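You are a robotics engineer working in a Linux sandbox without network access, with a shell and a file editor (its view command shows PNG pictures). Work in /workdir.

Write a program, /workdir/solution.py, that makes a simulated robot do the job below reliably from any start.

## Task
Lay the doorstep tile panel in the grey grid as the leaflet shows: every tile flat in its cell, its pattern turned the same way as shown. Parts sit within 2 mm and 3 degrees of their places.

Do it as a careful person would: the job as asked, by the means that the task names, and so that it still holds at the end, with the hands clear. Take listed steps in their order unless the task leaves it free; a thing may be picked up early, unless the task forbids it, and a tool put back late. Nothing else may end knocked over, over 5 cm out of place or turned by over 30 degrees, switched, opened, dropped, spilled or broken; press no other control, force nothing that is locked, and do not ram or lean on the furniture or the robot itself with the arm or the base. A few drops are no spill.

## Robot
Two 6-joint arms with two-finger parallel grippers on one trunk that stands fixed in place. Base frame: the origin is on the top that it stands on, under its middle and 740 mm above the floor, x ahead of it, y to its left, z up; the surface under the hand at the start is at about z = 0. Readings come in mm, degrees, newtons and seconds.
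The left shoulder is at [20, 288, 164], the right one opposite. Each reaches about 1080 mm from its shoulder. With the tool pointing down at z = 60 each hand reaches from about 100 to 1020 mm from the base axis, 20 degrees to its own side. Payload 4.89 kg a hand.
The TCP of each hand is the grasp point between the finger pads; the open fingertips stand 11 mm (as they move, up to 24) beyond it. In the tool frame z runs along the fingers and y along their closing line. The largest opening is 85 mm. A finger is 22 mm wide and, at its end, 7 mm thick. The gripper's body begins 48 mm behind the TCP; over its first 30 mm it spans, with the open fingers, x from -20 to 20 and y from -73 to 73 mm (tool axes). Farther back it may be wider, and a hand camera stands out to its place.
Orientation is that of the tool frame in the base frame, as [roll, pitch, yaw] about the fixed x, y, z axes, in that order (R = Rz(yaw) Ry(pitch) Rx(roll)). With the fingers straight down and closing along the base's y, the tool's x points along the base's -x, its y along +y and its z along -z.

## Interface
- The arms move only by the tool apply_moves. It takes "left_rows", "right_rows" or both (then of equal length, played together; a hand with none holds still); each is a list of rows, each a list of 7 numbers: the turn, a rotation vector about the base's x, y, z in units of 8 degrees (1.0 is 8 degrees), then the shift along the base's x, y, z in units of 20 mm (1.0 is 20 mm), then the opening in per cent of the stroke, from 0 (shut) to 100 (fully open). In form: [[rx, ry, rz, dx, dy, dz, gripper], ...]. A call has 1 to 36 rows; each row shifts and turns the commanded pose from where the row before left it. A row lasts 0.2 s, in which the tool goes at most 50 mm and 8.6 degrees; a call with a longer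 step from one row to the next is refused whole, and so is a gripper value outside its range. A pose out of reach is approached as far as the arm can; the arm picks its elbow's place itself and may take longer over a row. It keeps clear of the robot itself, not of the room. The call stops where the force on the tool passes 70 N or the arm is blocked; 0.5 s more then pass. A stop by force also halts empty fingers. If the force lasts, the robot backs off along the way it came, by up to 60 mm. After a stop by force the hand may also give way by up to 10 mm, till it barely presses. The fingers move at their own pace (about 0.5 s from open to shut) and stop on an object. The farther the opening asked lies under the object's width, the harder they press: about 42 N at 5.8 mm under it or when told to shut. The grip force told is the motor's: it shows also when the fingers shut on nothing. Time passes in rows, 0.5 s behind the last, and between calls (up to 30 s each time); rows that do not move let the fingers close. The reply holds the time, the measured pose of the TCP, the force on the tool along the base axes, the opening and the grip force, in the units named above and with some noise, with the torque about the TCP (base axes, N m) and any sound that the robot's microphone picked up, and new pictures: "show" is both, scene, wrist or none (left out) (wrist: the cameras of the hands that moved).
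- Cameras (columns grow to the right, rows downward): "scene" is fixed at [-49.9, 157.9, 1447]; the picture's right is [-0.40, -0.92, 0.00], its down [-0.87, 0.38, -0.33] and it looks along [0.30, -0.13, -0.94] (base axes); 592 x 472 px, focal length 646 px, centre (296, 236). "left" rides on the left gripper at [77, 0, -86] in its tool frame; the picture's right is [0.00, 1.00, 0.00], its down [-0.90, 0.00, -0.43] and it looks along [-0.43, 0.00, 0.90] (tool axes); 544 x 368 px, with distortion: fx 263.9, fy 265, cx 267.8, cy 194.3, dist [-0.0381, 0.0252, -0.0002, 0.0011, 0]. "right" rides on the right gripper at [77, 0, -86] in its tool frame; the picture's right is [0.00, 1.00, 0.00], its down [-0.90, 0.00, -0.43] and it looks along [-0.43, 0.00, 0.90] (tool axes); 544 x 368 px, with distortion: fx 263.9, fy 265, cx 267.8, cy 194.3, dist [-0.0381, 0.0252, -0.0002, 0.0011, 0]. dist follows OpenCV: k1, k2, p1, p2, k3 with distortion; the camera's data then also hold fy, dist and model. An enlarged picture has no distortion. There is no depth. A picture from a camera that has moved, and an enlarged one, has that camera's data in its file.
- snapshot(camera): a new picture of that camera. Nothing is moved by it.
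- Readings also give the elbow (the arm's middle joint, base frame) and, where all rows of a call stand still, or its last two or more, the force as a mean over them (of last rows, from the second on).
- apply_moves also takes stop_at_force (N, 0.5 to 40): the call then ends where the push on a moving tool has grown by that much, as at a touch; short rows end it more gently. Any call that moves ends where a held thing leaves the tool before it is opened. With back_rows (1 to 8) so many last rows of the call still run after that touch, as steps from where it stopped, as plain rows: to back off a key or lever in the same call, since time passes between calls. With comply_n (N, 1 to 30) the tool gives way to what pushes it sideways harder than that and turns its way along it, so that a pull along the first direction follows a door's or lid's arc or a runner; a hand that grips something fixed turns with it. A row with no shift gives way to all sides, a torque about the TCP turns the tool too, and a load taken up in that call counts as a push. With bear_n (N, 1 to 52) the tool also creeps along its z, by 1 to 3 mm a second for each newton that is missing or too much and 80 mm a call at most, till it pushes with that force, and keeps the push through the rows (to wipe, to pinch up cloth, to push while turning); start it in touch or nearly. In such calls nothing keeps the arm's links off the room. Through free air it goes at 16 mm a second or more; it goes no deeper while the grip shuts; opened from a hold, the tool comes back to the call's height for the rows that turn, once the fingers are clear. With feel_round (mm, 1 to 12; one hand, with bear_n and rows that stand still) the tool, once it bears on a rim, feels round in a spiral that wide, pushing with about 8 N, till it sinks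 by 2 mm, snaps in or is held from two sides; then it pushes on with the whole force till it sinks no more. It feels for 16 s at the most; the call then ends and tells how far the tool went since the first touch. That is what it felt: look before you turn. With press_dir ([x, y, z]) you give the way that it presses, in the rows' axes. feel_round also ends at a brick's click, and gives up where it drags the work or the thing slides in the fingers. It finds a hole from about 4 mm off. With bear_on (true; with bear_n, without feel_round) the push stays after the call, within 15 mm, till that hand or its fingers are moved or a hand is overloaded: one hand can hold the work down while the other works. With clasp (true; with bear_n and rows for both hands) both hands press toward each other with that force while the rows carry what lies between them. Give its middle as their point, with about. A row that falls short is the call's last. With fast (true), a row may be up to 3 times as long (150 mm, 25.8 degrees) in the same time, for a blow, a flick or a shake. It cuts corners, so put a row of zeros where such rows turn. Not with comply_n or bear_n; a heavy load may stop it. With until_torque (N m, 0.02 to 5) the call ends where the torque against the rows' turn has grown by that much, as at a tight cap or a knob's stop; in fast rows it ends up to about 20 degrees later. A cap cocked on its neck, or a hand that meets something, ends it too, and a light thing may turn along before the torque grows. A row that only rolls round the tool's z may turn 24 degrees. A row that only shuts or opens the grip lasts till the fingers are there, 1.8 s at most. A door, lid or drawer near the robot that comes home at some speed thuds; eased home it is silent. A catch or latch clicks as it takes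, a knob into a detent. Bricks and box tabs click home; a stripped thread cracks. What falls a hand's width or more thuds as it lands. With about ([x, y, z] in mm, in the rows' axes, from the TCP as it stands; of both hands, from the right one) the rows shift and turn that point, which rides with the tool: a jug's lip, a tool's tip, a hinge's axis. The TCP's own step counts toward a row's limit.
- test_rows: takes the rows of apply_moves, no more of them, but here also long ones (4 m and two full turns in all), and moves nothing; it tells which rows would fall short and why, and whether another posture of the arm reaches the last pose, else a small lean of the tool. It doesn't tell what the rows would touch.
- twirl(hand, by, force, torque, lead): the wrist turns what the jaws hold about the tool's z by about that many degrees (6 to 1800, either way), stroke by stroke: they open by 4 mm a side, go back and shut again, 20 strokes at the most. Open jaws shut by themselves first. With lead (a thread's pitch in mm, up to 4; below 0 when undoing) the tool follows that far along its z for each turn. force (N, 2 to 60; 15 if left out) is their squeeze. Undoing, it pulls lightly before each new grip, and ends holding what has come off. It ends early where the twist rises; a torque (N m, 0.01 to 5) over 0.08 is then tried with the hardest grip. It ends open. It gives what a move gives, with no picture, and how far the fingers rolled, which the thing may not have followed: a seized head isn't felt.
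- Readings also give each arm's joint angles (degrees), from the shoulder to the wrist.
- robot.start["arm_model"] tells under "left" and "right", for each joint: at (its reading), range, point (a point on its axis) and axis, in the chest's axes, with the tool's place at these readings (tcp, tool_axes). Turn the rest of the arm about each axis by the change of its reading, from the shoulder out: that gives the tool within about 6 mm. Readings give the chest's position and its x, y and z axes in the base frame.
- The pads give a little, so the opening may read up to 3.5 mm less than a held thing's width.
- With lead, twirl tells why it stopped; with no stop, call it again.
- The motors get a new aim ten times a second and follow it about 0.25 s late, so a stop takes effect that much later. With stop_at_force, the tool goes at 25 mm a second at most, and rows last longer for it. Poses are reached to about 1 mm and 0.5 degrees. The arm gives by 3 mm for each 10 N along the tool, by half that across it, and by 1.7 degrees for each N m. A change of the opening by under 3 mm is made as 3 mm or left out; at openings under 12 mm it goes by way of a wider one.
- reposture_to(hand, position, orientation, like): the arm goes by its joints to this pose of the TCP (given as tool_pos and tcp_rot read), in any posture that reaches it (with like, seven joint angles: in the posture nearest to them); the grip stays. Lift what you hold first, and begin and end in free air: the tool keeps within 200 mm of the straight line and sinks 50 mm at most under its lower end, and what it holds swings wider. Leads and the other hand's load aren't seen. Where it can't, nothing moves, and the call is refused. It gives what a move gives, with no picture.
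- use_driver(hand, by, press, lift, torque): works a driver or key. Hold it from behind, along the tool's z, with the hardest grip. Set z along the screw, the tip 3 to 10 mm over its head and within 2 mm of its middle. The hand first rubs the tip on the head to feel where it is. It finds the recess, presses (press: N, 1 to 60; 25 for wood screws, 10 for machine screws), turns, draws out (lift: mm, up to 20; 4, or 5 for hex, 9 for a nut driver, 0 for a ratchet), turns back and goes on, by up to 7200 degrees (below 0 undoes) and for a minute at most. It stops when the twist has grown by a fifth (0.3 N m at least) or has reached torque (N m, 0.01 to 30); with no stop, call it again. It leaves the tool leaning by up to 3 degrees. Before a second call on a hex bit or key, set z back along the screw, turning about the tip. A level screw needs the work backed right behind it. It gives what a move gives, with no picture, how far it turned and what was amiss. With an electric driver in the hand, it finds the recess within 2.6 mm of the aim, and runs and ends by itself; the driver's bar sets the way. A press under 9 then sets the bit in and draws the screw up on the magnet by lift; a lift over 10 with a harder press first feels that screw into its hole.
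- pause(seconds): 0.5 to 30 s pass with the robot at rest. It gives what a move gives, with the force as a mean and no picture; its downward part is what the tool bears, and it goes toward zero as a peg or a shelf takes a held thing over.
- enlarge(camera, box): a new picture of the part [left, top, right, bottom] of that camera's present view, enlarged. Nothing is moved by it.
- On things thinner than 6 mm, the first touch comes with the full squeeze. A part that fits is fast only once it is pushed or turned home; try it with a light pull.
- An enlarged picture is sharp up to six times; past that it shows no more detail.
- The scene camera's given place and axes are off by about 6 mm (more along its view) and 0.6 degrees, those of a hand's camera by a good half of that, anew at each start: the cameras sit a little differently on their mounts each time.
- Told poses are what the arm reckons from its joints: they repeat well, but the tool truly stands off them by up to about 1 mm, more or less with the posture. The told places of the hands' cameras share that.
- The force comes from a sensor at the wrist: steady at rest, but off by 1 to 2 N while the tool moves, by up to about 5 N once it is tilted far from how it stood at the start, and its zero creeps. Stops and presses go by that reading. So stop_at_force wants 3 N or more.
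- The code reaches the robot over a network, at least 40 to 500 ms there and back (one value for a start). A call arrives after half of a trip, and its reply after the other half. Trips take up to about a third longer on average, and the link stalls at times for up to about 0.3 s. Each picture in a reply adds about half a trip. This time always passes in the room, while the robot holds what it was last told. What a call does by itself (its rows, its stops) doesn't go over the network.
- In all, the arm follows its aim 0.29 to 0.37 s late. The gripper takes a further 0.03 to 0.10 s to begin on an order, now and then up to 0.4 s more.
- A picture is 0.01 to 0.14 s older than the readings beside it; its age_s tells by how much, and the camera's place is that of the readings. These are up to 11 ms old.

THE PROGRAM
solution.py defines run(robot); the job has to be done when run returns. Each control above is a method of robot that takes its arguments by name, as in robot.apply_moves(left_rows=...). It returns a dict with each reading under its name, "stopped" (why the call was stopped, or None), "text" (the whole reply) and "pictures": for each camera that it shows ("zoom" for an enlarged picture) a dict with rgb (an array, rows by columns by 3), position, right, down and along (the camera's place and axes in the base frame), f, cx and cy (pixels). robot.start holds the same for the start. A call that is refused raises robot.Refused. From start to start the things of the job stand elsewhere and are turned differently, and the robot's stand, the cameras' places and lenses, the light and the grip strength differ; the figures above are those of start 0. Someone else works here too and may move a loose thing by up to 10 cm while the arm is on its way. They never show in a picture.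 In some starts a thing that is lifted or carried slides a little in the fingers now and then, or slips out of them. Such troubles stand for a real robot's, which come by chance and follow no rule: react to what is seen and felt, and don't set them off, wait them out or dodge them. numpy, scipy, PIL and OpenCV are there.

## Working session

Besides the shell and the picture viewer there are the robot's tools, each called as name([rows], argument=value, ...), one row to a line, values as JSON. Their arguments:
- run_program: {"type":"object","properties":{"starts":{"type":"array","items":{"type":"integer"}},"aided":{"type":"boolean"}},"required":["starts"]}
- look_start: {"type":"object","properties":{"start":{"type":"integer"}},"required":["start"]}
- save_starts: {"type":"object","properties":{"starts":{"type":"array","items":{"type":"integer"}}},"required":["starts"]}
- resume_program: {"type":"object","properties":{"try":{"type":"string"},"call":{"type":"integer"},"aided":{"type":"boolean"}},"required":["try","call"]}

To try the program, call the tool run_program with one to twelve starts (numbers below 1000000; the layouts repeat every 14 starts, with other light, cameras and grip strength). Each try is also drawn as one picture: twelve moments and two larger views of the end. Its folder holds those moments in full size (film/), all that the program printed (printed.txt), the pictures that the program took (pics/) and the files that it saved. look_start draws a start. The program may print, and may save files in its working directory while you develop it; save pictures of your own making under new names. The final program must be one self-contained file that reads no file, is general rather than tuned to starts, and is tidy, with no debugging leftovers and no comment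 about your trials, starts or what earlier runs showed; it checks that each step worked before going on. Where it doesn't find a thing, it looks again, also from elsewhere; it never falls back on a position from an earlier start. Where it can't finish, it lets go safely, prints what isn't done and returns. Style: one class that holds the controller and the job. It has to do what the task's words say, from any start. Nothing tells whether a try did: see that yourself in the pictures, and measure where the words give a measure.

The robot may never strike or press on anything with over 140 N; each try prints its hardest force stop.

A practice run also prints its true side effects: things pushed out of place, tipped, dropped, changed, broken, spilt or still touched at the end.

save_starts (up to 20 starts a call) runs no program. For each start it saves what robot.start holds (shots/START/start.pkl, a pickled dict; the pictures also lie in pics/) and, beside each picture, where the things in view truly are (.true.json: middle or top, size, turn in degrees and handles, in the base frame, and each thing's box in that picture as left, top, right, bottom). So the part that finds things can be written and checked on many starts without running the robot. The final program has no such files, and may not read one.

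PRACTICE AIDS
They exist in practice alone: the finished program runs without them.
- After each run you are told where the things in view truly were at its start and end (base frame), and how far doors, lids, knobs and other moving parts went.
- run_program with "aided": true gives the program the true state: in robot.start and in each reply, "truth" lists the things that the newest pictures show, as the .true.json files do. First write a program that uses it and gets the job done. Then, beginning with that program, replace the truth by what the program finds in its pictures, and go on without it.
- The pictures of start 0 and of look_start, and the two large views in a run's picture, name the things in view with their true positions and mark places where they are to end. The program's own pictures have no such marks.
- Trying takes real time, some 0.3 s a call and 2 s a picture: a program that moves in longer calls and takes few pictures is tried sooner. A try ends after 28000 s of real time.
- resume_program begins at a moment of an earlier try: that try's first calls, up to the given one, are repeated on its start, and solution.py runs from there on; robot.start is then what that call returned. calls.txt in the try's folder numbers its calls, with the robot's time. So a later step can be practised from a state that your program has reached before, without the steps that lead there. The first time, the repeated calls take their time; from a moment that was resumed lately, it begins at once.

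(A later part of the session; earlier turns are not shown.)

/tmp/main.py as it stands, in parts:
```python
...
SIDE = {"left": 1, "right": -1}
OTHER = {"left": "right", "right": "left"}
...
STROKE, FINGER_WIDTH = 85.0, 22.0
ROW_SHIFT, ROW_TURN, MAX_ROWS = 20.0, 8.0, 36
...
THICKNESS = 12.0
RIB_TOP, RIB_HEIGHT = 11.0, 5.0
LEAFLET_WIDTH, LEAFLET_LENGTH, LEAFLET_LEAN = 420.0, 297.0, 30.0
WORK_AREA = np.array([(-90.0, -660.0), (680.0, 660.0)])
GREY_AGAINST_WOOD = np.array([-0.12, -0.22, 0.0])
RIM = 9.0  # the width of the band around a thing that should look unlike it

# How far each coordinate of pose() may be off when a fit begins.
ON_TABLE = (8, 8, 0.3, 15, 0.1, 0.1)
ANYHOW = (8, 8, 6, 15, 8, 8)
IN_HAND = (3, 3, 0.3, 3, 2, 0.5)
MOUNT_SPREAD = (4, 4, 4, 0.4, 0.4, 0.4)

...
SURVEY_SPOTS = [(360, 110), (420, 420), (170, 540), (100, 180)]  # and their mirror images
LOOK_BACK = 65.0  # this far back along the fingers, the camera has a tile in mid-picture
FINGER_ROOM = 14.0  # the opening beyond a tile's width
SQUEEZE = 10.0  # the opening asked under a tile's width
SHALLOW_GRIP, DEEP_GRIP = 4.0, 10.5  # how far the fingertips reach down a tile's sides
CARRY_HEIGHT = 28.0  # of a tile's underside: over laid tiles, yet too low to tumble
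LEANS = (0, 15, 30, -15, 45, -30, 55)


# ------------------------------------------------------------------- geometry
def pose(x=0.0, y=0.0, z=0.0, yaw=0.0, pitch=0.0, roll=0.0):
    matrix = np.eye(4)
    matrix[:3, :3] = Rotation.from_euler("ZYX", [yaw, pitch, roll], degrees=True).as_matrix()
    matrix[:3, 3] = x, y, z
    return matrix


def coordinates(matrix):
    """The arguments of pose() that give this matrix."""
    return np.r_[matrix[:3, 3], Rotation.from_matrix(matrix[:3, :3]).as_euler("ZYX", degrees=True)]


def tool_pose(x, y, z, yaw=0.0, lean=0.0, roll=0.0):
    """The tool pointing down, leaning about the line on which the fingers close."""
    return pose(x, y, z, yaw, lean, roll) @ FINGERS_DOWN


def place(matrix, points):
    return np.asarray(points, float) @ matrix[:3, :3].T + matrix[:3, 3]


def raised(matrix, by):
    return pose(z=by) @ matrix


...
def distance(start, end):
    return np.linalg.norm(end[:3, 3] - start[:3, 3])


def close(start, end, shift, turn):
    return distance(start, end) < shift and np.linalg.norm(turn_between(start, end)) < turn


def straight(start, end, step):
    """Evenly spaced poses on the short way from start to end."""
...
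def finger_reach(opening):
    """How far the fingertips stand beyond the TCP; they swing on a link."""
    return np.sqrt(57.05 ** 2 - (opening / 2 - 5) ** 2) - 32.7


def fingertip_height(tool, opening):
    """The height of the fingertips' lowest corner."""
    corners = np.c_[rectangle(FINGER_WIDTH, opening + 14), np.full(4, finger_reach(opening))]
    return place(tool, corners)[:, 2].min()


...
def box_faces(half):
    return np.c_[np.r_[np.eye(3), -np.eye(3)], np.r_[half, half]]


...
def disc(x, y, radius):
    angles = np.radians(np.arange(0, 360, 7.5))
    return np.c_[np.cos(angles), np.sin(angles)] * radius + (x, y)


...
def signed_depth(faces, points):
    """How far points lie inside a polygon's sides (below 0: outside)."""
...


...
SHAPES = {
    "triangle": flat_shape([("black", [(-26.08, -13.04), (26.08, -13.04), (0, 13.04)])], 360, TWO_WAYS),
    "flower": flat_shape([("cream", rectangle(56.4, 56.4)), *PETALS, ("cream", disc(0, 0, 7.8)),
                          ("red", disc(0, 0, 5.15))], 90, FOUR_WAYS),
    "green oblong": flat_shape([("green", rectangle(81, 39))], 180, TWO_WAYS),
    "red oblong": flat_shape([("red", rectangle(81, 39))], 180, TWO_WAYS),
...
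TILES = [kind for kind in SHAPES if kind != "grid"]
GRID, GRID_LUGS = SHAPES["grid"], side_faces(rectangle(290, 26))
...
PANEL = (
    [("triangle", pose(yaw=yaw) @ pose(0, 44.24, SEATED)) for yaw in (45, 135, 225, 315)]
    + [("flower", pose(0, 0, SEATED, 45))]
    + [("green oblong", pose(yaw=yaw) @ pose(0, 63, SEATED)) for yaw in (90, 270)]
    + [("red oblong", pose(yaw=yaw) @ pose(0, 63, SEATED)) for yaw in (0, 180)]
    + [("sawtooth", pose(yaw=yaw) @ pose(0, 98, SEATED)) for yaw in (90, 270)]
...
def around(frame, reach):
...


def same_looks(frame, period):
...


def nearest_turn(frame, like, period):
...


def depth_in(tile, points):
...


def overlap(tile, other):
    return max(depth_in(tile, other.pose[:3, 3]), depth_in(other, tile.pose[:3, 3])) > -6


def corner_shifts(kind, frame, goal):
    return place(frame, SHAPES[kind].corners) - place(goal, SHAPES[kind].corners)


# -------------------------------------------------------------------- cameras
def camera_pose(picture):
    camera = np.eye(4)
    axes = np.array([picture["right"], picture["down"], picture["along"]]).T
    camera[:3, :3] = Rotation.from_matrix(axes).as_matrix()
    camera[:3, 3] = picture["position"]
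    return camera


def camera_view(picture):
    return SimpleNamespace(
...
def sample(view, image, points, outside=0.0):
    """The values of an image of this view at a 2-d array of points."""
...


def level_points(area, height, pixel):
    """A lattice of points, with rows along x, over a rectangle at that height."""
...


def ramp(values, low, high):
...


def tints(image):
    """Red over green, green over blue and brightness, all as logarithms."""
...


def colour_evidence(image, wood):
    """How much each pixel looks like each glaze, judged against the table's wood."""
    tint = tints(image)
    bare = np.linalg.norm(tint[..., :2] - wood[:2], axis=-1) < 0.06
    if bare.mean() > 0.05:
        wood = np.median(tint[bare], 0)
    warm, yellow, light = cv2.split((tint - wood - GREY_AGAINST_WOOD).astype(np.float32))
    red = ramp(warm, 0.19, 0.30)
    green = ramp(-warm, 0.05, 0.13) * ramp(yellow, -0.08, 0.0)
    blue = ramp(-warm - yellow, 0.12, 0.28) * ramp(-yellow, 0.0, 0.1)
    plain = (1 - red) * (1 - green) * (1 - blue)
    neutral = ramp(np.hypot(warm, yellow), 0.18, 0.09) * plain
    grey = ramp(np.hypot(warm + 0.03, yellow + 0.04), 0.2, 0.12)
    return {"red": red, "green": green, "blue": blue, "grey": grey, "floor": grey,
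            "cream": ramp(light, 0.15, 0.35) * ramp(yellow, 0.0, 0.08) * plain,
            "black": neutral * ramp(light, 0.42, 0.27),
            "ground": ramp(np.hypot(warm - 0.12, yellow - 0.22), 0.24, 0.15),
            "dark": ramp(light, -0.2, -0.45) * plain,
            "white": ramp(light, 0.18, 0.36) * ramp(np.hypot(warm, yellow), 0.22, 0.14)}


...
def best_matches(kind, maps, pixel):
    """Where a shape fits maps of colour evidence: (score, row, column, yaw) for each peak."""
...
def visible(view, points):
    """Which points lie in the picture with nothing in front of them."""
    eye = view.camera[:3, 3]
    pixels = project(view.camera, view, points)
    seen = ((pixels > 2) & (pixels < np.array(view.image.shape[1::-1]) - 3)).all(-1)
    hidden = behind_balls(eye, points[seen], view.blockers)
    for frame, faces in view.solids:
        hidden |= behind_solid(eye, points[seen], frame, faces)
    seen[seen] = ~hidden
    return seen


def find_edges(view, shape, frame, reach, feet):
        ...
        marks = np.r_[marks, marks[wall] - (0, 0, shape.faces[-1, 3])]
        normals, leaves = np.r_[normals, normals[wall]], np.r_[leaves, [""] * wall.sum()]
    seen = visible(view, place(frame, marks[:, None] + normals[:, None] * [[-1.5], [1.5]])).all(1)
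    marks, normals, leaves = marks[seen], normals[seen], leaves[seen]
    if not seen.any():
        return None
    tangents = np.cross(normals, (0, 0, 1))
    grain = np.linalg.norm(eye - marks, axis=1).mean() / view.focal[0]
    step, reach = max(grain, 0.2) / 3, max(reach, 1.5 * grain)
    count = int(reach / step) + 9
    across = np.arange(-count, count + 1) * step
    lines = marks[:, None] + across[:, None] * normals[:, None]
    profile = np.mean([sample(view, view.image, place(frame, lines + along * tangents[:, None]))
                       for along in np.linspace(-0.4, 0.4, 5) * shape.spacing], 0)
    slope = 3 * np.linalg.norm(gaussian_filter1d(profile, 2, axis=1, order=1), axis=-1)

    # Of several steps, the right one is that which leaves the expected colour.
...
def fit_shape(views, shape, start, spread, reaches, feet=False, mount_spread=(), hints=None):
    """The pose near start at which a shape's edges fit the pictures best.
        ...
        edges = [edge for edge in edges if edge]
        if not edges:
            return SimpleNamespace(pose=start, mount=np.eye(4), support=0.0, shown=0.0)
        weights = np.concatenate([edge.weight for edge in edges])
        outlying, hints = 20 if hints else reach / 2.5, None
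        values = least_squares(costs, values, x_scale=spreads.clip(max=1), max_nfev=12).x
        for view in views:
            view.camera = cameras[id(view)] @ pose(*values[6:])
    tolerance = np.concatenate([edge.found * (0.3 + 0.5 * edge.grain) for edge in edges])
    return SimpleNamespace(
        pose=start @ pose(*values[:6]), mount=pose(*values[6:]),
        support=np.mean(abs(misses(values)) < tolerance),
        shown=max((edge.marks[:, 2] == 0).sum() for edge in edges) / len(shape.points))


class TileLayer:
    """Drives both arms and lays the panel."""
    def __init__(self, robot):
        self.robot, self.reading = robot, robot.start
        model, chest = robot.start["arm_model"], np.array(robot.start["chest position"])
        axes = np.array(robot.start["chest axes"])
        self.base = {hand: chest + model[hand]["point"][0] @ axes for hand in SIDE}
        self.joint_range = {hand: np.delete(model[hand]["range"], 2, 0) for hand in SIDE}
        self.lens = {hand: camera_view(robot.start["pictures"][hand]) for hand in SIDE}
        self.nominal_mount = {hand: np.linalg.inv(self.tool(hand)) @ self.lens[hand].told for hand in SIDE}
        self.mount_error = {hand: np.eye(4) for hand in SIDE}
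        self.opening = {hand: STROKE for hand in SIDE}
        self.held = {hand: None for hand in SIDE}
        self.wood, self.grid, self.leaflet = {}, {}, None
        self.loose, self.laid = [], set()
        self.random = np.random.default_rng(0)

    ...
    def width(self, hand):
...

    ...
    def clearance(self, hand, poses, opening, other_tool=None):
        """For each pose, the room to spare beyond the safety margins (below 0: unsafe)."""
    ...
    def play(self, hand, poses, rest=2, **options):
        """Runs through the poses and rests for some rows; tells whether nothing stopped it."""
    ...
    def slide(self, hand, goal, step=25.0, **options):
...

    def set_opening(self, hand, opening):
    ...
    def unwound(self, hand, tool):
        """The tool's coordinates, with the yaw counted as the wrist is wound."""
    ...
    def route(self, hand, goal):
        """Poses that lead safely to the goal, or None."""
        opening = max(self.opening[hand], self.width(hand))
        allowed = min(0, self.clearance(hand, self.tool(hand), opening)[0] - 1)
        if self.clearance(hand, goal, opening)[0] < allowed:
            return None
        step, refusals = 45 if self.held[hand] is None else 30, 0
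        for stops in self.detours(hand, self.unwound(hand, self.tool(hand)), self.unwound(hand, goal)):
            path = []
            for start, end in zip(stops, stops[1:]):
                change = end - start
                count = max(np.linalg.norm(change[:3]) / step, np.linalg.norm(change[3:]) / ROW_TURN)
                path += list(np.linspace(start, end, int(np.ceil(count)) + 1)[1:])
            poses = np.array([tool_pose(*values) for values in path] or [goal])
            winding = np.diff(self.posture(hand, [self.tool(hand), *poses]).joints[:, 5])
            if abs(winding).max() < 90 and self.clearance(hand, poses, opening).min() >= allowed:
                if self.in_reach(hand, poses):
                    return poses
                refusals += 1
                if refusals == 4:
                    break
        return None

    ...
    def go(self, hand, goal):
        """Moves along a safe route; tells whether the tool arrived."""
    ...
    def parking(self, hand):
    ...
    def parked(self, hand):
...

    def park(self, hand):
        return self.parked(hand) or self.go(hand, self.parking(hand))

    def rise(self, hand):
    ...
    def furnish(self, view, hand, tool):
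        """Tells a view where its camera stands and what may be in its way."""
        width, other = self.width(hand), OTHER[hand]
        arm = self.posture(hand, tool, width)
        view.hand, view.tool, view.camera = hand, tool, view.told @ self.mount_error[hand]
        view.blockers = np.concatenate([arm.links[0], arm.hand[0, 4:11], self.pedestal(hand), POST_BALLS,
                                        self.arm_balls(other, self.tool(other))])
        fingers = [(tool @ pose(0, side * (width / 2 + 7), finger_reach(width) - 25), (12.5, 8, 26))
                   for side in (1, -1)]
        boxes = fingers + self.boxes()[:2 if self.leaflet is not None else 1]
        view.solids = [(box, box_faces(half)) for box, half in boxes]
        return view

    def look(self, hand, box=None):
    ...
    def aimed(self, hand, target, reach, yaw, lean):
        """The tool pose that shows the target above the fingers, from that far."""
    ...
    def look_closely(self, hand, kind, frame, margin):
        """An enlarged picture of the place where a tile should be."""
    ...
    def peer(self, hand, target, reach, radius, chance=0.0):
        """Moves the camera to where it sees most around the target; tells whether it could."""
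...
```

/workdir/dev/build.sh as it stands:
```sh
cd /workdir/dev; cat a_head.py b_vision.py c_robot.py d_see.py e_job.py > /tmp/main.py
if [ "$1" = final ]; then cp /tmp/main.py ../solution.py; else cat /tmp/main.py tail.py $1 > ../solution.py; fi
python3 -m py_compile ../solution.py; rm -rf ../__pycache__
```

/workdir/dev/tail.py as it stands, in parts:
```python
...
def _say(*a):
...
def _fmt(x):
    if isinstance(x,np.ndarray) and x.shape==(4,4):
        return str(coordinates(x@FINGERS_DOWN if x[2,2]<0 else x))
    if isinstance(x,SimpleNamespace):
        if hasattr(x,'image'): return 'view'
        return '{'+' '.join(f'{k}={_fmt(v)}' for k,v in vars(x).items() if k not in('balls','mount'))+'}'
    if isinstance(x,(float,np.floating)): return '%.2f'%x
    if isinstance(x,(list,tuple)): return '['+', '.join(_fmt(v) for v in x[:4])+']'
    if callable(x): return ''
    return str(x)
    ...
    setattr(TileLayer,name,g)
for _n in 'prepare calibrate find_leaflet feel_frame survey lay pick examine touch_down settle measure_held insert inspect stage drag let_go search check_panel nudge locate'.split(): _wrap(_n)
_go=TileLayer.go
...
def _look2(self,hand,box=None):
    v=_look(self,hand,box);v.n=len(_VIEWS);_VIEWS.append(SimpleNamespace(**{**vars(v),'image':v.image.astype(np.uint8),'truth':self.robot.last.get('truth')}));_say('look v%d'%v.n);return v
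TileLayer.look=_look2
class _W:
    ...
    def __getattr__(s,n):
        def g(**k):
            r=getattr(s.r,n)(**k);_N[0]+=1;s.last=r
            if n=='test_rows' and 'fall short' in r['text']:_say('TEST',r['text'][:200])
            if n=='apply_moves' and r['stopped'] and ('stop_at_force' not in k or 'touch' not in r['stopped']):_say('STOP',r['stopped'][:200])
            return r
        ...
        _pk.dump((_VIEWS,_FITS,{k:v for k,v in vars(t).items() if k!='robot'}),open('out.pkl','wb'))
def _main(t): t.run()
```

```bash
cd /workdir/dev; mkdir -p old/v1; cp ?_*.py tail.py old/v1/
python3 - <<'E'
import re
def sub(f,a,b,n=1):
    s=open(f).read(); assert s.count(a)>=1,(f,a); open(f,'w').write(s.replace(a,b) if n==0 else s.replace(a,b,n))
h='a_head.py'
sub(h,'WORK_AREA = np.array([(-90.0, -660.0), (680.0, 660.0)])','WORK_AREA = np.array([(-45.0, -615.0), (680.0, 615.0)])')
sub(h,'''ON_TABLE = (8, 8, 0.3, 15, 0.1, 0.1)
ANYHOW = (8, 8, 6, 15, 8, 8)
IN_HAND = (3, 3, 0.3, 3, 2, 0.5)
''','''ON_TABLE = (8, 8, 0.5, 15, 0.1, 0.1)
ANYHOW = (8, 8, 6, 15, 8, 8)
IN_HAND = (3, 3, 0.1, 3, 0.1, 0.1)
SLIPPED = (6, 3, 4, 3, 8, 1)
IN_SEAT = (1, 1, 0.1, 1, 0.05, 0.05)
GRID_NEARBY = (2, 2, 0.7, 1, 0.15, 0.15)
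''')
sub(h,'''SHALLOW_GRIP, DEEP_GRIP = 4.0, 10.5  # how far the fingertips reach down a tile's sides
''','''SHALLOW_GRIP = 4.0  # how far the fingertips reach down the sides of a tile that is to be laid
TOUCH_FORCE, RUB_FORCE = 4.0, 6.0
''')
sub(h,'''LEANS = (0, 15, 30, -15, 45, -30, 55)
''','''LEANS = (0, 15, 30, -15, 45, -30, 55)
ATTEMPTS = 16  # actions spent on one cell
''')
sub(h,'''RIM = 9.0''','''BEVEL = 0.6  # finer detail than this at a tile's edge is only glint
RIM = 9.0''')
sub(h,'''def overlap(tile, other):
    return max(depth_in(tile, other.pose[:3, 3]), depth_in(other, tile.pose[:3, 3])) > -6
''','''def tile_at(kind, frame):
    return SimpleNamespace(kind=kind, pose=frame)


def on_table(tile):
    return tile.pose[2, 3] < THICKNESS + 3.5


def alike(tile, other, shift, turn):
    turned = nearest_turn(tile.pose, other.pose, SHAPES[tile.kind].period)
    return tile.kind == other.kind and close(turned, other.pose, shift, turn)


def collide(tile, other):
    """Whether two tiles can't both be where they are thought to be."""
    inside = max(depth_in(one, place(two.pose, 0.7 * SHAPES[two.kind].points)).max()
                 for one, two in ((tile, other), (other, tile)))
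    return inside > 2 and abs(tile.pose[2, 3] - other.pose[2, 3]) < 3.5
''')
sub(h,'''def corner_shifts(kind, frame, goal):
    return place(frame, SHAPES[kind].corners) - place(goal, SHAPES[kind].corners)
''','''def corner_shifts(kind, frame, goal):
    return place(frame, SHAPES[kind].corners) - place(goal, SHAPES[kind].corners)


def aside(kind, frame, goal):
    """How far the worst corner lies beside its place."""
    return np.linalg.norm(corner_shifts(kind, frame, goal)[:, :2], axis=1).max()


def spine(kind, count):
    """Points along the middle of a tile's top, each about half its width from its ends."""
    shape = SHAPES[kind]
    return np.outer(np.linspace(-1, 1, count), ((shape.length - shape.width) / 2, 0, 0))
''')
b='b_vision.py'
sub(b,'''            "dark": ramp(light, -0.2, -0.45) * plain,
''','''            "light": light + 4,
''')
sub(b,'step, reach = max(grain, 0.2) / 3, max(reach, 1.5 * grain)','step, reach = max(grain, BEVEL) / 3, max(reach, 1.5 * grain)')
sub(b,'edge.found * (0.3 + 0.5 * edge.grain)','edge.found * (0.3 + 0.5 * max(edge.grain, 0.4))')
c='c_robot.py'
sub(c,'''        self.wood, self.grid, self.leaflet = {}, {}, None
        self.loose, self.laid = [], set()
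''','''        self.wood, self.grid = {}, {}  # as each hand's camera sees them
        self.leaflet = self.site = self.last_seen = None
        self.loose, self.laid = [], []
''')
sub(c,'''                count = max(np.linalg.norm(change[:3]) / step, np.linalg.norm(change[3:]) / ROW_TURN)
''','''                turn = np.hypot(abs(change[3]) + abs(change[5]), change[4])
                count = max(np.linalg.norm(change[:3]) / step, turn / ROW_TURN)
''')
sub(c,'''        view.solids = [(box, box_faces(half)) for box, half in boxes]
''','''        view.solids = [(box, box_faces(half)) for box, half in boxes]
        view.solids += [(raised(tile.pose, -2), SHAPES[tile.kind].faces) for tile in self.laid]
''')
sub(c,'''    def park(self, hand):
''','''    def by_turn(self, hand, tools):
        """The tool poses in the order of how little the wrist has to turn."""
        here = self.unwound(hand, self.tool(hand))[3]
        return sorted(tools, key=lambda tool: abs(self.unwound(hand, tool)[3] - here))

    def park(self, hand):
''')
E
cat > d_see.py <<'E'

    # ------------------------------------------------------------ finding
    def evidence(self, view):
        if view.hand not in self.wood:
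            table = level_points(WORK_AREA, 0, 10)
            self.wood[view.hand] = np.median(sample(view, tints(view.image), table)[visible(view, table)], 0)
        return colour_evidence(view.image, self.wood[view.hand])

    def off_grid(self, points):
        """How far points lie outside the grid and its lugs."""
        points = place(np.linalg.inv(self.site), points)
        return -np.maximum(signed_depth(GRID.faces, points), signed_depth(GRID_LUGS, points))

    def relief(self, points, margin, without=None):
        """The height of the highest thing that lies within a margin of each point."""
        heights = RIB_TOP * (self.off_grid(points) < margin)
        for tile in self.loose + self.laid:
            if tile is not without:
                heights = np.maximum(heights, tile.pose[2, 3] * (depth_in(tile, points) > -margin))
        return heights

    def scan(self, view, kinds, height, area=WORK_AREA, pixel=2.0):
        """Sightings, the best first, of these kinds of things with tops about at that height."""
        points = level_points(area, height, pixel)
        eye = view.camera[:3, 3]
        seen = np.linalg.norm(points[..., :2] - eye[:2], axis=-1) < 1.5 * (eye[2] - height)
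        seen &= ((points[..., :2] >= WORK_AREA[0]) & (points[..., :2] <= WORK_AREA[1])).all(-1)
        seen[seen] = visible(SimpleNamespace(**{**vars(view), "tiles": []}), points[seen])
        if not seen.any():
            return []
        maps = {colour: sample(view, image, points) * seen for colour, image in self.evidence(view).items()}
        if self.site is not None:
            # On the grid, black glaze shows only as a patch that is darker than its surroundings.
            patch = cv2.getStructuringElement(cv2.MORPH_ELLIPSE, (int(18 / pixel) * 2 + 1,) * 2)
            darker = ramp(cv2.morphologyEx(maps["light"], cv2.MORPH_BLACKHAT, patch), 0.12, 0.3)
            on_grid = self.off_grid(points) < 4
            maps["black"] = np.where(on_grid, darker * maps["grey"], maps["black"])
            maps["ground"] = np.where(on_grid, seen, maps["ground"])
        matches = [(score, tile_at(kind, pose(*points[row, column], yaw)))
                   for kind in kinds for score, row, column, yaw in best_matches(kind, maps, pixel)]
        return [sighting for _, sighting in sorted(matches, key=lambda match: -match[0])]

    def fits(self, view, kind, guesses):
        """Edge fits of a tile from these guesses: lying on the table first, then lying anyhow."""
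        shape = SHAPES[kind]
        if kind == "triangle":  # its dark walls can make it look shifted or turned
            back = guesses[0][:3, 3] - view.camera[:3, 3]
            shifts = np.eye(4), pose(*back[:2] / back[2] * -4)
            turns = [pose(0, -4.3) @ pose(yaw=yaw) @ pose(0, 4.3) for yaw in (0, 135, -135)]
            guesses = [shift @ guess @ turn for turn in turns for shift in shifts for guess in guesses]
        for guess in guesses:
            if on_table(tile_at(kind, guess)) and self.off_grid(place(guess, shape.points)).min() > -4:
                yield fit_shape([view], shape, guess, ON_TABLE, (4, 2.5, 1.5, 1), feet=True)
        for guess in guesses:
            fit = fit_shape([view], shape, guess, ANYHOW, (6, 4, 2.5, 1.5, 1), feet=True)
            if THICKNESS + 3.5 < fit.pose[2, 3] < 4 * THICKNESS:
                yield fit

    def examine(self, hand, guess):
        """Measures the tile that should lie there and notes it; gives None if none is seen."""
        shape = SHAPES[guess.kind]
        self.loose = [tile for tile in self.loose if tile is not guess]
        view = self.look_closely(hand, guess.kind, guess.pose, 25)
        sightings = self.scan(view, [guess.kind], guess.pose[2, 3], around(guess.pose, shape.radius + 45), 1.5)
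        starts = [tile.pose for tile in sightings if distance(tile.pose, guess.pose) < shape.radius + 10][:2]
        best = SimpleNamespace(support=0.7, pose=None)
        for fit in self.fits(view, guess.kind, starts + [guess.pose]):
            if fit.support > best.support + 0.03 and fit.shown > 0.5:
                best = fit
            if best.support > 0.85:
                break
        if best.pose is None:
            return None
        tile = tile_at(guess.kind, nearest_turn(best.pose, guess.pose, shape.period))
        if any(alike(tile, other, 5, 5) for other in self.laid):
            return None
        self.loose = [other for other in self.loose if not collide(tile, other)] + [tile]
        return tile

    def survey(self, hand, spot, reach, kinds, chance=0.0):
        """Looks around a spot and examines each new thing that looks like one of these tiles."""
        if not self.peer(hand, (*spot[:2], 0), reach, 0.44 * reach, chance):
            return
        view = self.look(hand)
        sightings = self.scan(view, kinds, THICKNESS)
        if self.last_seen is not None:  # a tile may have come to lie on something
            sightings += self.scan(view, kinds, 2 * THICKNESS - 2)
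        for sighting in sightings:
            known = any(alike(sighting, tile, 15, 20) for tile in self.loose + self.laid)
            if not known and self.missing(sighting.kind) > -2:
                self.examine(hand, sighting)

    def missing(self, kind):
        """How many tiles of a kind are neither laid nor known to lie somewhere."""
        return sum(other == kind for other, _ in PANEL) - sum(tile.kind == kind for tile in self.loose + self.laid)

    def search(self, kinds):
        """Looks for missing tiles, first where one was last seen, then everywhere."""
        spots = [] if self.last_seen is None else [(self.last_seen, 260), (self.last_seen, 340)] * 2
        spots += [((x, side * y), 450) for x, y in SURVEY_SPOTS for side in (1, -1)]
        for number, (spot, reach) in enumerate(spots):
            kinds = [kind for kind in kinds if self.missing(kind) > 0]
            if not kinds:
                break
            hands = sorted(self.grid, key=lambda hand: -SIDE[hand] * spot[1])
            self.survey(hands[-1 if reach == 340 and abs(spot[1]) < 330 else 0], spot, reach, kinds, 0.25 * (number > 0))

    def find_leaflet(self, view):
        """Locates the leaflet's lower edge by its white margin against the wood around it."""
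        across, up = LEAFLET_WIDTH / 2 - 4, np.linspace(10, 200, 12)
        margin = np.r_[[(4, y, 0) for y in np.linspace(-across, across, 24)],
                       [(x, side * across, 0) for x in up for side in (1, -1)]]
        outward = np.r_[[(-1, 0, 0)] * 24, [(0, side, 0) for _ in up for side in (1, -1)]]
        lean = pose(pitch=LEAFLET_LEAN - 90)
        marks = place(lean, [margin, margin + 12 * outward])
        white = cv2.GaussianBlur(self.evidence(view)["white"], (0, 0), 1)

        def best_of(xs, ys, yaws):
            shifts, found = np.array(list(itertools.product(xs, ys, [0]))), []
            for yaw in yaws:
                inside, outside = shifts[:, None] + place(pose(yaw=yaw), marks)[:, None]
                score = (sample(view, white, inside) - sample(view, white, outside, 1.0)).clip(0).mean(1)
                found.append((score.max(), *shifts[score.argmax(), :2], yaw))
            return max(found)

        _, x, y, yaw = best_of(np.arange(380, 720, 5), np.arange(-300, 300, 7), np.arange(-16, 17, 2))
        score, x, y, yaw = best_of(x + np.arange(-8, 9), y + np.arange(-12, 13), yaw + np.arange(-2, 2.1, 0.5))
        if score > 0.6:
            self.leaflet = pose(x, y, 0, yaw) @ lean
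        return score > 0.6

    def find_grid(self, hand, spot):
        if self.peer(hand, (*spot, 0), 450, 200):
            for sighting in self.scan(self.look(hand), ["grid"], RIB_TOP - 3, pixel=4.0)[:1]:
                self.site = raised(sighting.pose, 3)
        return self.site is not None

    def calibrate(self, hand, reach):
        """Measures the grid, and how the camera sits on the hand, from several sides."""
        views, hints = [], []
        self.park(OTHER[hand])
        for yaw, lean in ((0, 0), (90, 10), (0, 30), (-90, 10), (45, -10), (-45, -10), (135, 20)):
            tool = self.aimed(hand, self.site[:3, 3], reach, SIDE[hand] * yaw, lean)
            if len(views) < 4 and self.go(hand, tool):
                view = self.look(hand)
                for sighting in self.scan(view, ["grid"], RIB_TOP - 3, around(self.site, 200), 3.0)[:1]:
                    views.append(view)
                    hints.append(raised(nearest_turn(sighting.pose, self.site, 180), 3))
        if len(views) < 3:
            return False
        rough = fit_shape(views, GRID, self.site, (20, 20, 2, 3, 0.1, 0.1), (4, 4, 2.5, 1.5),
                          mount_spread=MOUNT_SPREAD, hints=hints)
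        crest = self.feel_frame(hand, rough.pose) if rough.support > 0.6 else None
        if crest is None:
            return False
        fine = fit_shape(views, GRID, raised(rough.pose, crest - rough.pose[2, 3]),
                         (2, 2, 0.01, 1, 0.05, 0.05), (2, 1.2, 1), mount_spread=MOUNT_SPREAD)
        if fine.support > 0.6:
            self.site = self.grid[hand] = fine.pose
            self.mount_error[hand] = rough.mount @ fine.mount
        return fine.support > 0.6

    def feel_frame(self, hand, grid):
        """The height of the grid's frame, felt with the fingertips on one of its long bars."""
        for side, yaw in itertools.product((1, -1), (90, -90)):
            touch = grid @ tool_pose(0, side * 83, finger_reach(STROKE), yaw)
            if self.clearance(hand, touch, STROKE)[0] > 0 and self.go(hand, raised(touch, 25)):
                height = self.touch_down(hand, touch)
                self.slide(hand, raised(self.tool(hand), 40))
                if height is not None and abs(height - grid[2, 3]) < 4:
                    return height
        return None

    def sight_grid(self, hand):
        """The grid as seen from here, which is free of the errors of arm and camera mount."""
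        view, held = self.look(hand), self.held[hand]
        if held is not None:
            view.tiles.append(tile_at(held.kind, view.tool @ held.in_hand))
        fit = fit_shape([view], GRID, self.grid[hand], GRID_NEARBY, (3, 2, 1.2, 1))
        return fit.pose if fit.support > 0.6 else self.grid[hand]
E
python3 - <<'E'
def sub(f,a,b,n=1):
    s=open(f).read(); assert s.count(a)>=1,(f,a); open(f,'w').write(s.replace(a,b,n))
import os; os.chdir('/workdir/dev')
sub('c_robot.py','''        view.solids += [(raised(tile.pose, -2), SHAPES[tile.kind].faces) for tile in self.laid]
''','''        view.tiles = [tile_at(tile.kind, raised(tile.pose, -1.5)) for tile in self.laid]
''')
sub('b_vision.py','''    for frame, faces in view.solids:
''','''    for frame, faces in view.solids + [(tile.pose, SHAPES[tile.kind].faces) for tile in view.tiles]:
''')
E
cat > e_job.py <<'E'

    # ----------------------------------------------------------- planning
    def grasp_pose(self, tile, grip, lean):
        """The tool pose whose open fingertips straddle a tile down to its underside."""
        opening = SHAPES[tile.kind].width + FINGER_ROOM
        tool = tool_pose(0, 0, 0, grip, lean) @ pose(np.sign(lean) * 6, 0, 5 - finger_reach(opening))
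        return tile.pose @ raised(tool, -THICKNESS - fingertip_height(tool, opening))

    def hindrance(self, tile, tool):
        """How far above that pose the things around a tile would stop the open fingers."""
        opening = SHAPES[tile.kind].width + FINGER_ROOM
        sides = np.outer((1, -1), opening / 2 + np.array([0, 9])).ravel()
        heights = finger_reach(opening) - np.arange(0, 30, 6)
        points = place(tool, list(itertools.product((-11, 0, 11), sides, heights)))
        return max((self.relief(points, 1.5, tile) - points[:, 2]).max(), 0)

    def safe(self, hand, tools, opening):
        """Which of these poses are safe once the other hand is parked."""
        return self.clearance(hand, tools, opening, self.parking(OTHER[hand])) > 0

    def can_grasp(self, hand, tile, tool):
        stops = [tool, raised(tool, 25), tool @ pose(z=-LOOK_BACK)]
        return (self.safe(hand, stops, SHAPES[tile.kind].width + FINGER_ROOM).all()
                and self.hindrance(tile, tool) < (2.5 if on_table(tile) else THICKNESS - 3))

    def seat_poses(self, hand, kind, cell, in_hand):
        """The safe tool poses that put a tile, held in that way, into a cell."""
        seats = same_looks(self.grid[hand] @ cell, SHAPES[kind].period)
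        tools = np.array(seats) @ np.linalg.inv(in_hand)
        return list(tools[self.safe(hand, tools, SHAPES[kind].width + FINGER_ROOM)])

    def plan_grasp(self, tile, cell, hand, grip, lean):
        """One way to grasp a tile, or None. A direct one serves to lay it, the others to move it."""
        tool = self.grasp_pose(tile, grip, lean)
        if not self.can_grasp(hand, tile, tool):
            return None
        seats = []
        if lean == 0 and on_table(tile):
            seats = self.seat_poses(hand, tile.kind, cell, np.linalg.inv(tool) @ tile.pose)[:1]
        stops = [self.unwound(hand, stop) for stop in [self.tool(hand), tool, *seats]]
        ways = np.abs(np.diff(stops, axis=0)).sum(0)
        effort = ways[:2].sum() + 2 * ways[3] + 400 * LEANS.index(lean) + 200 * self.hindrance(tile, tool)
        effort += (0 if seats else 2000) + (0 if self.parked(OTHER[hand]) else 500)
        return SimpleNamespace(hand=hand, way=(hand, grip, lean), tool=tool, direct=bool(seats), effort=effort)

    def plan_grasps(self, tile, cell, leans=LEANS):
        ways = itertools.product(self.grid, SHAPES[tile.kind].grips, leans)
        return filter(None, (self.plan_grasp(tile, cell, *way) for way in ways))

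    def press_pose(self, point, yaw, lean=0):
        """The tool pose that sets the lowest part of the shut fingertips on a point."""
        return tool_pose(*point, yaw, lean) @ pose(np.sign(lean) * FINGER_WIDTH / 2, 0, -finger_reach(0))

    def free_shifts(self, tile):
        """The shifts along which a tile can slide to open table, the shortest first."""
        rim, shifts = place(tile.pose, SHAPES[tile.kind].points), []
        stands = np.array([self.base[hand][:2] for hand in SIDE] + [(0, 0)])

        def room(points):
            return np.linalg.norm(points[:, None, :2] - stands, axis=-1).min()

        for heading in range(0, 360, 15):
            for length in range(8, 200, 8):
                shift = pose(yaw=heading)[:3, 0] * length
                if self.relief(rim + shift, 1, tile).any() or room(rim + shift) < min(room(rim), 90):
                    break
                if length % 24 == 0 and not self.relief(rim + shift, 5, tile).any():
                    shifts.append(shift)
        return sorted(shifts, key=np.linalg.norm)

    def plan_drags(self, tile, cell):
        """Ways (hand, tool pose on the tile, shift) to drag a tile to where it can be grasped."""
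        middle = place(tile.pose, SHAPES[tile.kind].corners.mean(0))
        presses = []
        for lean, yaw, hand in itertools.product(LEANS, range(0, 360, 15), self.grid):
            press = self.press_pose(middle, yaw, lean)
            if self.safe(hand, [press, raised(press, 15), press @ pose(z=-LOOK_BACK)], 30).all():
                presses.append((hand, press))
        others = self.loose
        for shift in self.free_shifts(tile) if presses else []:
            self.loose = [other for other in others if other is not tile]
            useful = all(any(self.plan_grasps(tile_at(tile.kind, pose(*part * shift) @ tile.pose), cell))
                         for part in (1, 0.7))
            self.loose = others
            for hand, press in presses if useful else []:
                if self.safe(hand, straight(press, pose(*shift) @ press, 15), 30).all():
                    yield hand, press, shift

    # ----------------------------------------------------------- handling
    def touch_down(self, hand, goal, beyond=4.0):
        """Lowers the tool, at the end slowly, till it touches; gives the fingertips' height."""
        slow = raised(goal, 4)
        poses = [*straight(self.tool(hand), slow, 5), *straight(slow, raised(goal, -beyond), 1)]
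        if self.play(hand, poses, stop_at_force=TOUCH_FORCE):
            return None
        return fingertip_height(self.tool(hand), self.width(hand))

    def settle(self, hand, goal, good):
        """The arm lands a little differently each time: bobs up and down till it lands well."""
        for attempt in range(25):
            tool = self.tool(hand)
            turned_well, placed_well = good(tool, 1 + attempt / 12)
            if turned_well and placed_well:
                return
            aim, lifted = tool.copy(), raised(tool, 2)
            aim[:3, 3] += 0.7 * (goal - tool)[:3, 3]
            if not turned_well:
                aim[:3, :3] = goal[:3, :3]
                lifted = lifted @ pose(yaw=0.7 * (-1) ** attempt, pitch=0.5)
            if not self.play(hand, [lifted, *straight(raised(aim, 2), aim, 0.7)]):
                return

    def withdraw(self, hand):
        """Draws the fingers back to where the camera sees what they have left."""
        tool = raised(self.tool(hand), 20)
        self.play(hand, [*straight(self.tool(hand), tool, 7), *straight(tool, tool @ pose(z=20 - LOOK_BACK), 25)])

    def holding(self, hand):
        held = self.held[hand]
        return held is not None and abs(self.width(hand) - SHAPES[held.kind].width + 1) < 3.5

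    def let_go(self, hand):
        """Opens the fingers and draws them back; gives the tile's pose as it was left."""
        held, self.held[hand] = self.held[hand], None
        left = self.tool(hand) @ held.in_hand
        self.last_seen = left[:3, 3]
        self.set_opening(hand, SHAPES[held.kind].width + 8)
        self.withdraw(hand)
        return left

    def put_down(self, hand):
        """Lowers the held tile onto whatever is under it and lets it go."""
        if self.holding(hand):
            height = (self.tool(hand) @ self.held[hand].in_hand)[2, 3] - THICKNESS
            self.touch_down(hand, raised(self.tool(hand), -height))
        return self.let_go(hand)

    def approach(self, hand, tile, tool):
        """Brings the hand near a tile and measures that anew; gives None if either fails."""
        self.park(OTHER[hand])
        if not self.go(hand, tool @ pose(z=-LOOK_BACK)):
            return None
        found = self.examine(hand, tile)
        if found is None:
            self.last_seen = tile.pose[:3, 3]
        return found

    def pick(self, tile, cell, plan):
        """Takes a tile up; gives the plan as it was carried out, or None if the hand is empty."""
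        hand, shape, expected = plan.hand, SHAPES[tile.kind], plan.tool
        self.opening[hand] = shape.width + FINGER_ROOM
        tile = self.approach(hand, tile, plan.tool)
        plan = tile and self.plan_grasp(tile, cell, *plan.way)
        if not plan or not close(plan.tool, expected, 20, 20):
            return None
        self.slide(hand, raised(plan.tool, 25), rest=0)
        touched = self.touch_down(hand, plan.tool, 4 if on_table(tile) else 0) is not None
        short = self.tool(hand)[2, 3] - plan.tool[2, 3]
        if (not touched or abs(short) > 4) if on_table(tile) else short > THICKNESS - 2:
            self.withdraw(hand)
            return None
        frame = raised(tile.pose, short) if on_table(tile) else tile.pose
        growth = fingertip_height(plan.tool, self.width(hand)) - fingertip_height(plan.tool, shape.width)
        tool = raised(plan.tool, short + growth + (THICKNESS - SHALLOW_GRIP if plan.direct else 1.2))
        self.slide(hand, tool)
        self.settle(hand, tool, lambda now, slack: (True, abs(now[2, 3] - tool[2, 3]) < 0.3 * slack))
        self.set_opening(hand, shape.width - SQUEEZE)
        in_hand = np.linalg.inv(self.tool(hand)) @ frame
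        balls = np.c_[place(in_hand, spine(tile.kind, 7)), np.full(7, 0.7 * shape.width)]
        self.held[hand] = SimpleNamespace(kind=tile.kind, in_hand=in_hand, balls=balls)
        self.loose = [other for other in self.loose if other is not tile]
        if self.holding(hand):
            lowest = place(frame, shape.corners)[:, 2].min() - THICKNESS
            self.slide(hand, raised(self.tool(hand), max(CARRY_HEIGHT - lowest, 20)), 7)
        if not self.holding(hand):
            self.let_go(hand)
            return None
        return plan

    def stage(self, hand, cell):
        """Sets the held tile down on open table, where it can be taken up for laying."""
        held = self.held[hand]
        now = self.tool(hand) @ held.in_hand
        level = pose(z=THICKNESS, yaw=coordinates(now)[3])
        spots = level_points([(130, -500), (470, 500)], 0, 20).reshape(-1, 3)
        options = [(np.linalg.norm(spot - now[:3, 3]) + abs(turn), pose(*spot, turn) @ level)
                   for spot in spots[self.relief(spots, 30) == 0] for turn in (0, 45, -45, 90, -90)]
        refusals = 0
        for _, frame in sorted(options, key=lambda option: option[0]):
            tile, tool = tile_at(held.kind, frame), frame @ np.linalg.inv(held.in_hand)
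            if (self.relief(place(frame, SHAPES[held.kind].points), 22).any()
                    or not self.safe(hand, [tool, raised(tool, 25), tool @ pose(z=-LOOK_BACK)], STROKE).all()
                    or not any(plan.direct for plan in self.plan_grasps(tile, cell, [0]))):
                continue
            if self.go(hand, raised(tool, CARRY_HEIGHT)) and self.holding(hand):
                self.put_down(hand)
                self.loose.append(tile)
                return
            refusals += 1
            if refusals == 5 or not self.holding(hand):
                break
        self.put_down(hand)

    def rub(self, hand, press, shifts):
        """Slides the shut fingertips, pressed on a tile, through the shifts; gives their last height."""
        opening, self.opening[hand], height = self.opening[hand], 0.0, None
        if self.go(hand, raised(press, 15)):
            self.set_opening(hand, 0)
            if self.touch_down(hand, press) is not None:
                start = self.tool(hand)
                self.play(hand, [pose(*shift) @ start for shift in shifts],
                          bear_n=RUB_FORCE, press_dir=[0, 0, -1])
                height = fingertip_height(self.tool(hand), 0)
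            self.withdraw(hand)
        self.set_opening(hand, opening)
        return height

    def drag(self, tile, cell):
        """Drags a tile that the fingers can't get around to where they can."""
        for hand, press, shift in itertools.islice(self.plan_drags(tile, cell), 4):
            self.opening[hand] = 30.0
            found = self.approach(hand, tile, press)
            if found and distance(found.pose, tile.pose) < 6:
                steps = np.linspace(0, 1, int(np.linalg.norm(shift) / 7) + 2)
                self.rub(hand, press, np.outer(steps, shift))
                self.loose = [other for other in self.loose if other is not found]
                self.last_seen = found.pose[:3, 3] + shift
                self.examine(hand, tile_at(tile.kind, pose(*shift) @ found.pose))
            if not any(other is tile for other in self.loose):
                return

    # ------------------------------------------------------------- laying
    def measure_held(self, hand):
        """Measures how the tile sits in the fingers; tells whether it could."""
        held = self.held[hand]
        expected = self.tool(hand) @ held.in_hand
        view = self.look_closely(hand, held.kind, expected, 8)
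        fit = fit_shape([view], SHAPES[held.kind], expected, IN_HAND, (3, 2, 1.2, 1), feet=True)
        if fit.support < 0.85:
            slipped = fit_shape([view], SHAPES[held.kind], expected, SLIPPED, (7, 4, 2.5, 1.5, 1), feet=True)
            fit = slipped if slipped.support > fit.support + 0.1 else fit
        if fit.support > 0.65:
            held.in_hand = np.linalg.inv(view.tool) @ fit.pose
        return fit.support > 0.65

    def insert(self, hand, cell):
        """Lowers the held tile into the mouth of its cell; tells whether it got there."""
        held = self.held[hand]
        over, mouth = CARRY_HEIGHT - RIB_TOP + RIB_HEIGHT, RIB_HEIGHT + 2.5
        tools = self.by_turn(hand, self.seat_poses(hand, held.kind, cell, held.in_hand))
        if not any(self.holding(hand) and self.go(hand, raised(tool, over)) for tool in tools):
            return False
        for height in (over, mouth):
            if not self.holding(hand):
                return False
            seat = self.sight_grid(hand) @ cell
            clear = self.measure_held(hand)
            seat = nearest_turn(seat, self.tool(hand) @ held.in_hand, SHAPES[held.kind].period)
            tool = seat @ np.linalg.inv(held.in_hand)
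            clear = clear and self.safe(hand, tool, self.opening[hand])[0]
            if clear and height == over:
                clear = (self.slide(hand, raised(tool, over - 5))
                         and self.slide(hand, raised(tool, mouth), 2, stop_at_force=TOUCH_FORCE))
            if not clear:
                self.slide(hand, raised(self.tool(hand), over - mouth), 7)
                return False

        def good(now, slack):
            shifts = corner_shifts(held.kind, now @ held.in_hand, seat)
            mean = shifts.mean(0)
            return np.abs(shifts - mean).max() < 0.25 * slack, np.hypot(*mean[:2]) < 0.3 * slack

        self.settle(hand, raised(tool, mouth), good)
        if self.holding(hand):
            depth = self.tool(hand)[2, 3] - tool[2, 3] + 1
            self.slide(hand, raised(self.tool(hand), -depth), 0.5, stop_at_force=TOUCH_FORCE)
        return True

    def bed_in(self, hand, kind, cell, grid=None):
        """Checks that a tile lies flat in its cell, and rubs it in while it rests on a rib."""
        shape, felt_flat = SHAPES[kind], False
        for attempt in range(4):
            seat = (self.sight_grid(hand) if grid is None or attempt else grid) @ cell
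            view = self.look_closely(hand, kind, seat, 12)
            view.tiles = []
            flat = fit_shape([view], shape, seat, IN_SEAT, (2, 1.2, 1))
            if flat.support > (0.6 if felt_flat else 0.8) and aside(kind, flat.pose, seat) < (2 if felt_flat else 1.3):
                return True
            fit = fit_shape([view], shape, seat, ANYHOW, (6, 4, 2.5, 1.5, 1))
            if attempt == 3 or fit.support < 0.6 or aside(kind, fit.pose, seat) > 10:
                break
            # Rub at the middle or, if the tile is askew, at the end that is farther off.
            points = spine(kind, 3) + shape.corners.mean(0) * 0.5
            misses = (place(seat, points) - place(fit.pose, points)) * (1, 1, 0)
            best = np.linalg.norm(misses, axis=1).argmax() if np.linalg.norm(misses[0] - misses[2]) > 1.5 else 1
            presses = [self.press_pose(place(fit.pose, points[best]), yaw) for yaw in range(0, 360, 45)]
            presses = self.by_turn(hand, np.array(presses)[self.safe(hand, presses, 30)])
            circles = np.c_[np.tile(disc(0, 0, 1.5)[::6], (2, 1)), np.zeros(16)]
            shifts = np.r_[np.outer(np.linspace(0, 1, 6), misses[best]), misses[best] + circles, [misses[best]]]
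            height = self.rub(hand, presses[0], shifts) if presses else None
            felt_flat = height is not None and abs(height - seat[2, 3]) < 1.5
        return False

    # ------------------------------------------------------------ the job
    def prepare(self):
        """Finds leaflet, grid and tiles and calibrates the cameras; tells whether work can begin."""
        for hand in SIDE:
            self.rise(hand)
        for hand in SIDE:
            self.park(hand)
        for hand, y, lean in (("left", 0, -5), ("right", -80, 5), ("left", 80, 5), ("right", 0, -5)):
            self.park(OTHER[hand])
            if self.go(hand, self.aimed(hand, np.array([540.0, y, 40]), 480, 0, lean)):
                if self.find_leaflet(self.look(hand)):
                    break
        if not any(self.find_grid(hand, (x, side * y)) for x, y in SURVEY_SPOTS for hand, side in SIDE.items()):
            return False
        for hand, side in SIDE.items():
            if any(self.calibrate(hand, reach) for reach in (240, 280, 220)):
                for x, y in SURVEY_SPOTS:
                    self.survey(hand, (x, side * y), 450, TILES)
        if self.grid:
            self.search(TILES)
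        return bool(self.grid)

    def choose(self, kind, cell, tried):
        """The loose tile and the plan that promise most; a plan of None means to drag it."""
        options = []
        for tile in self.loose:
            if tile.kind == kind:
                for plan in [*self.plan_grasps(tile, cell), None]:
                    way = plan and plan.way
                    failures = sum(way == other and distance(tile.pose, frame) < 20 for other, frame in tried)
                    effort = (plan.effort if plan else 7000) + 2500 * failures - (0 if on_table(tile) else 8000)
                    options.append((effort, tile, plan))
        return min(options, key=lambda option: option[0])[1:] if options else (None, None)

    def lay(self, kind, cell):
        """Gets a tile of that kind into a cell; tells whether it was seen to lie flat there."""
        tried = []
        for _ in range(ATTEMPTS):
            self.search([kind])
            tile, plan = self.choose(kind, cell, tried)
            if tile is None:
                continue
            tried.append((plan and plan.way, tile.pose))
            if plan is None:
                self.drag(tile, cell)
                continue
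            plan = self.pick(tile, cell, plan)
            if plan is None:
                continue
            hand, seat = plan.hand, self.grid[plan.hand] @ cell
            if not (plan.direct and self.insert(hand, cell)) and self.holding(hand):
                self.stage(hand, cell)
            elif distance(self.let_go(hand), seat) < 50 and self.bed_in(hand, kind, cell):
                self.laid.append(tile_at(kind, seat))
                return True
        return False

    def check_panel(self):
        """Looks at every tile once more; gives the kinds of those that don't lie right."""
        faulty = []
        hand = min(self.grid, key=self.parked)
        grid = None
        for kind, cell in PANEL:
            if grid is None or not close(self.tool(hand), viewpoint, 1, 1):
                self.peer(hand, self.site[:3, 3], 270, 130)
                grid, viewpoint = self.sight_grid(hand), self.tool(hand)
            if not self.bed_in(hand, kind, cell, grid):
                faulty.append(kind)
        return faulty

    def work(self):
        """Does the job; gives what is left undone, or None."""
        if not self.prepare():
            return "the grid could not be found and measured, so no tile is laid"
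        for number, (kind, cell) in enumerate(PANEL):
            if not self.lay(kind, cell):
                return f"a {kind} tile could not be laid; {number} of {len(PANEL)} tiles are in the grid"
        faulty = self.check_panel()
        return "not seen to lie flat in its cell: " + ", ".join(faulty) if faulty else None

    def run(self):
        try:
            undone = self.work()
        except self.robot.Refused as refusal:
            undone = f"the robot refused a call ({refusal}) with {len(self.laid)} of {len(PANEL)} tiles laid"
        for hand in SIDE:
            if self.held[hand] is not None:
                self.put_down(hand)
        for hand in SIDE:
            if not self.park(hand):
                self.rise(hand)
        if undone:
            print("Not done:", undone)


def run(robot):
    TileLayer(robot).run()
E
python3 - <<'E'
def sub(f,a,b,n=1):
    s=open(f).read(); assert s.count(a)>=1,(f,a); open(f,'w').write(s.replace(a,b,n))
import os; os.chdir('/workdir/dev')
sub('tail.py',"'prepare calibrate find_leaflet feel_frame survey lay pick examine touch_down settle measure_held insert inspect stage drag let_go search check_panel nudge locate'","'prepare calibrate find_leaflet find_grid feel_frame survey lay pick examine touch_down settle measure_held insert bed_in rub stage drag let_go put_down check_panel sight_grid'")
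sub('tail.py',"'touch' not in r['stopped']","'changed by as much' not in r['stopped']")
sub('tail.py',"    if isinstance(x,(list,tuple)):","    if isinstance(x,np.ndarray) and x.size>8: return str(x[-1])\n    if isinstance(x,(list,tuple)):")
sub('tail.py',"'image':v.image.astype(np.uint8),","'image':cv2.imencode('.png',v.image.astype(np.uint8))[1],'tiles':v.tiles,")
sub('tail.py',"def _main(t): t.run()","""def _main(t):
    t.run();_say('TRUTH',[(x['name'][:7],x['centre'],x['yaw']) for x in t.robot.last.get('truth') or []])""")
E
cat >> lib.py <<'E'
def load(run):
    V,F,S=pickle.load(open(glob.glob(f'/workdir/runs/{run}*/out.pkl')[0],'rb'))
    return Lazy(V),F,S
class Lazy:
    def __init__(s,V): s.V=V
    def __len__(s): return len(s.V)
    def __getitem__(s,i):
        v=s.V[i]
        return SimpleNamespace(**{**vars(v),'image':cv2.imdecode(v.image,1).astype(np.float32)})
E
sh build.sh; python3 -m pyflakes /tmp/main.py 2>&1 | head
```

```text
python3.13: No module named pyflakes
```

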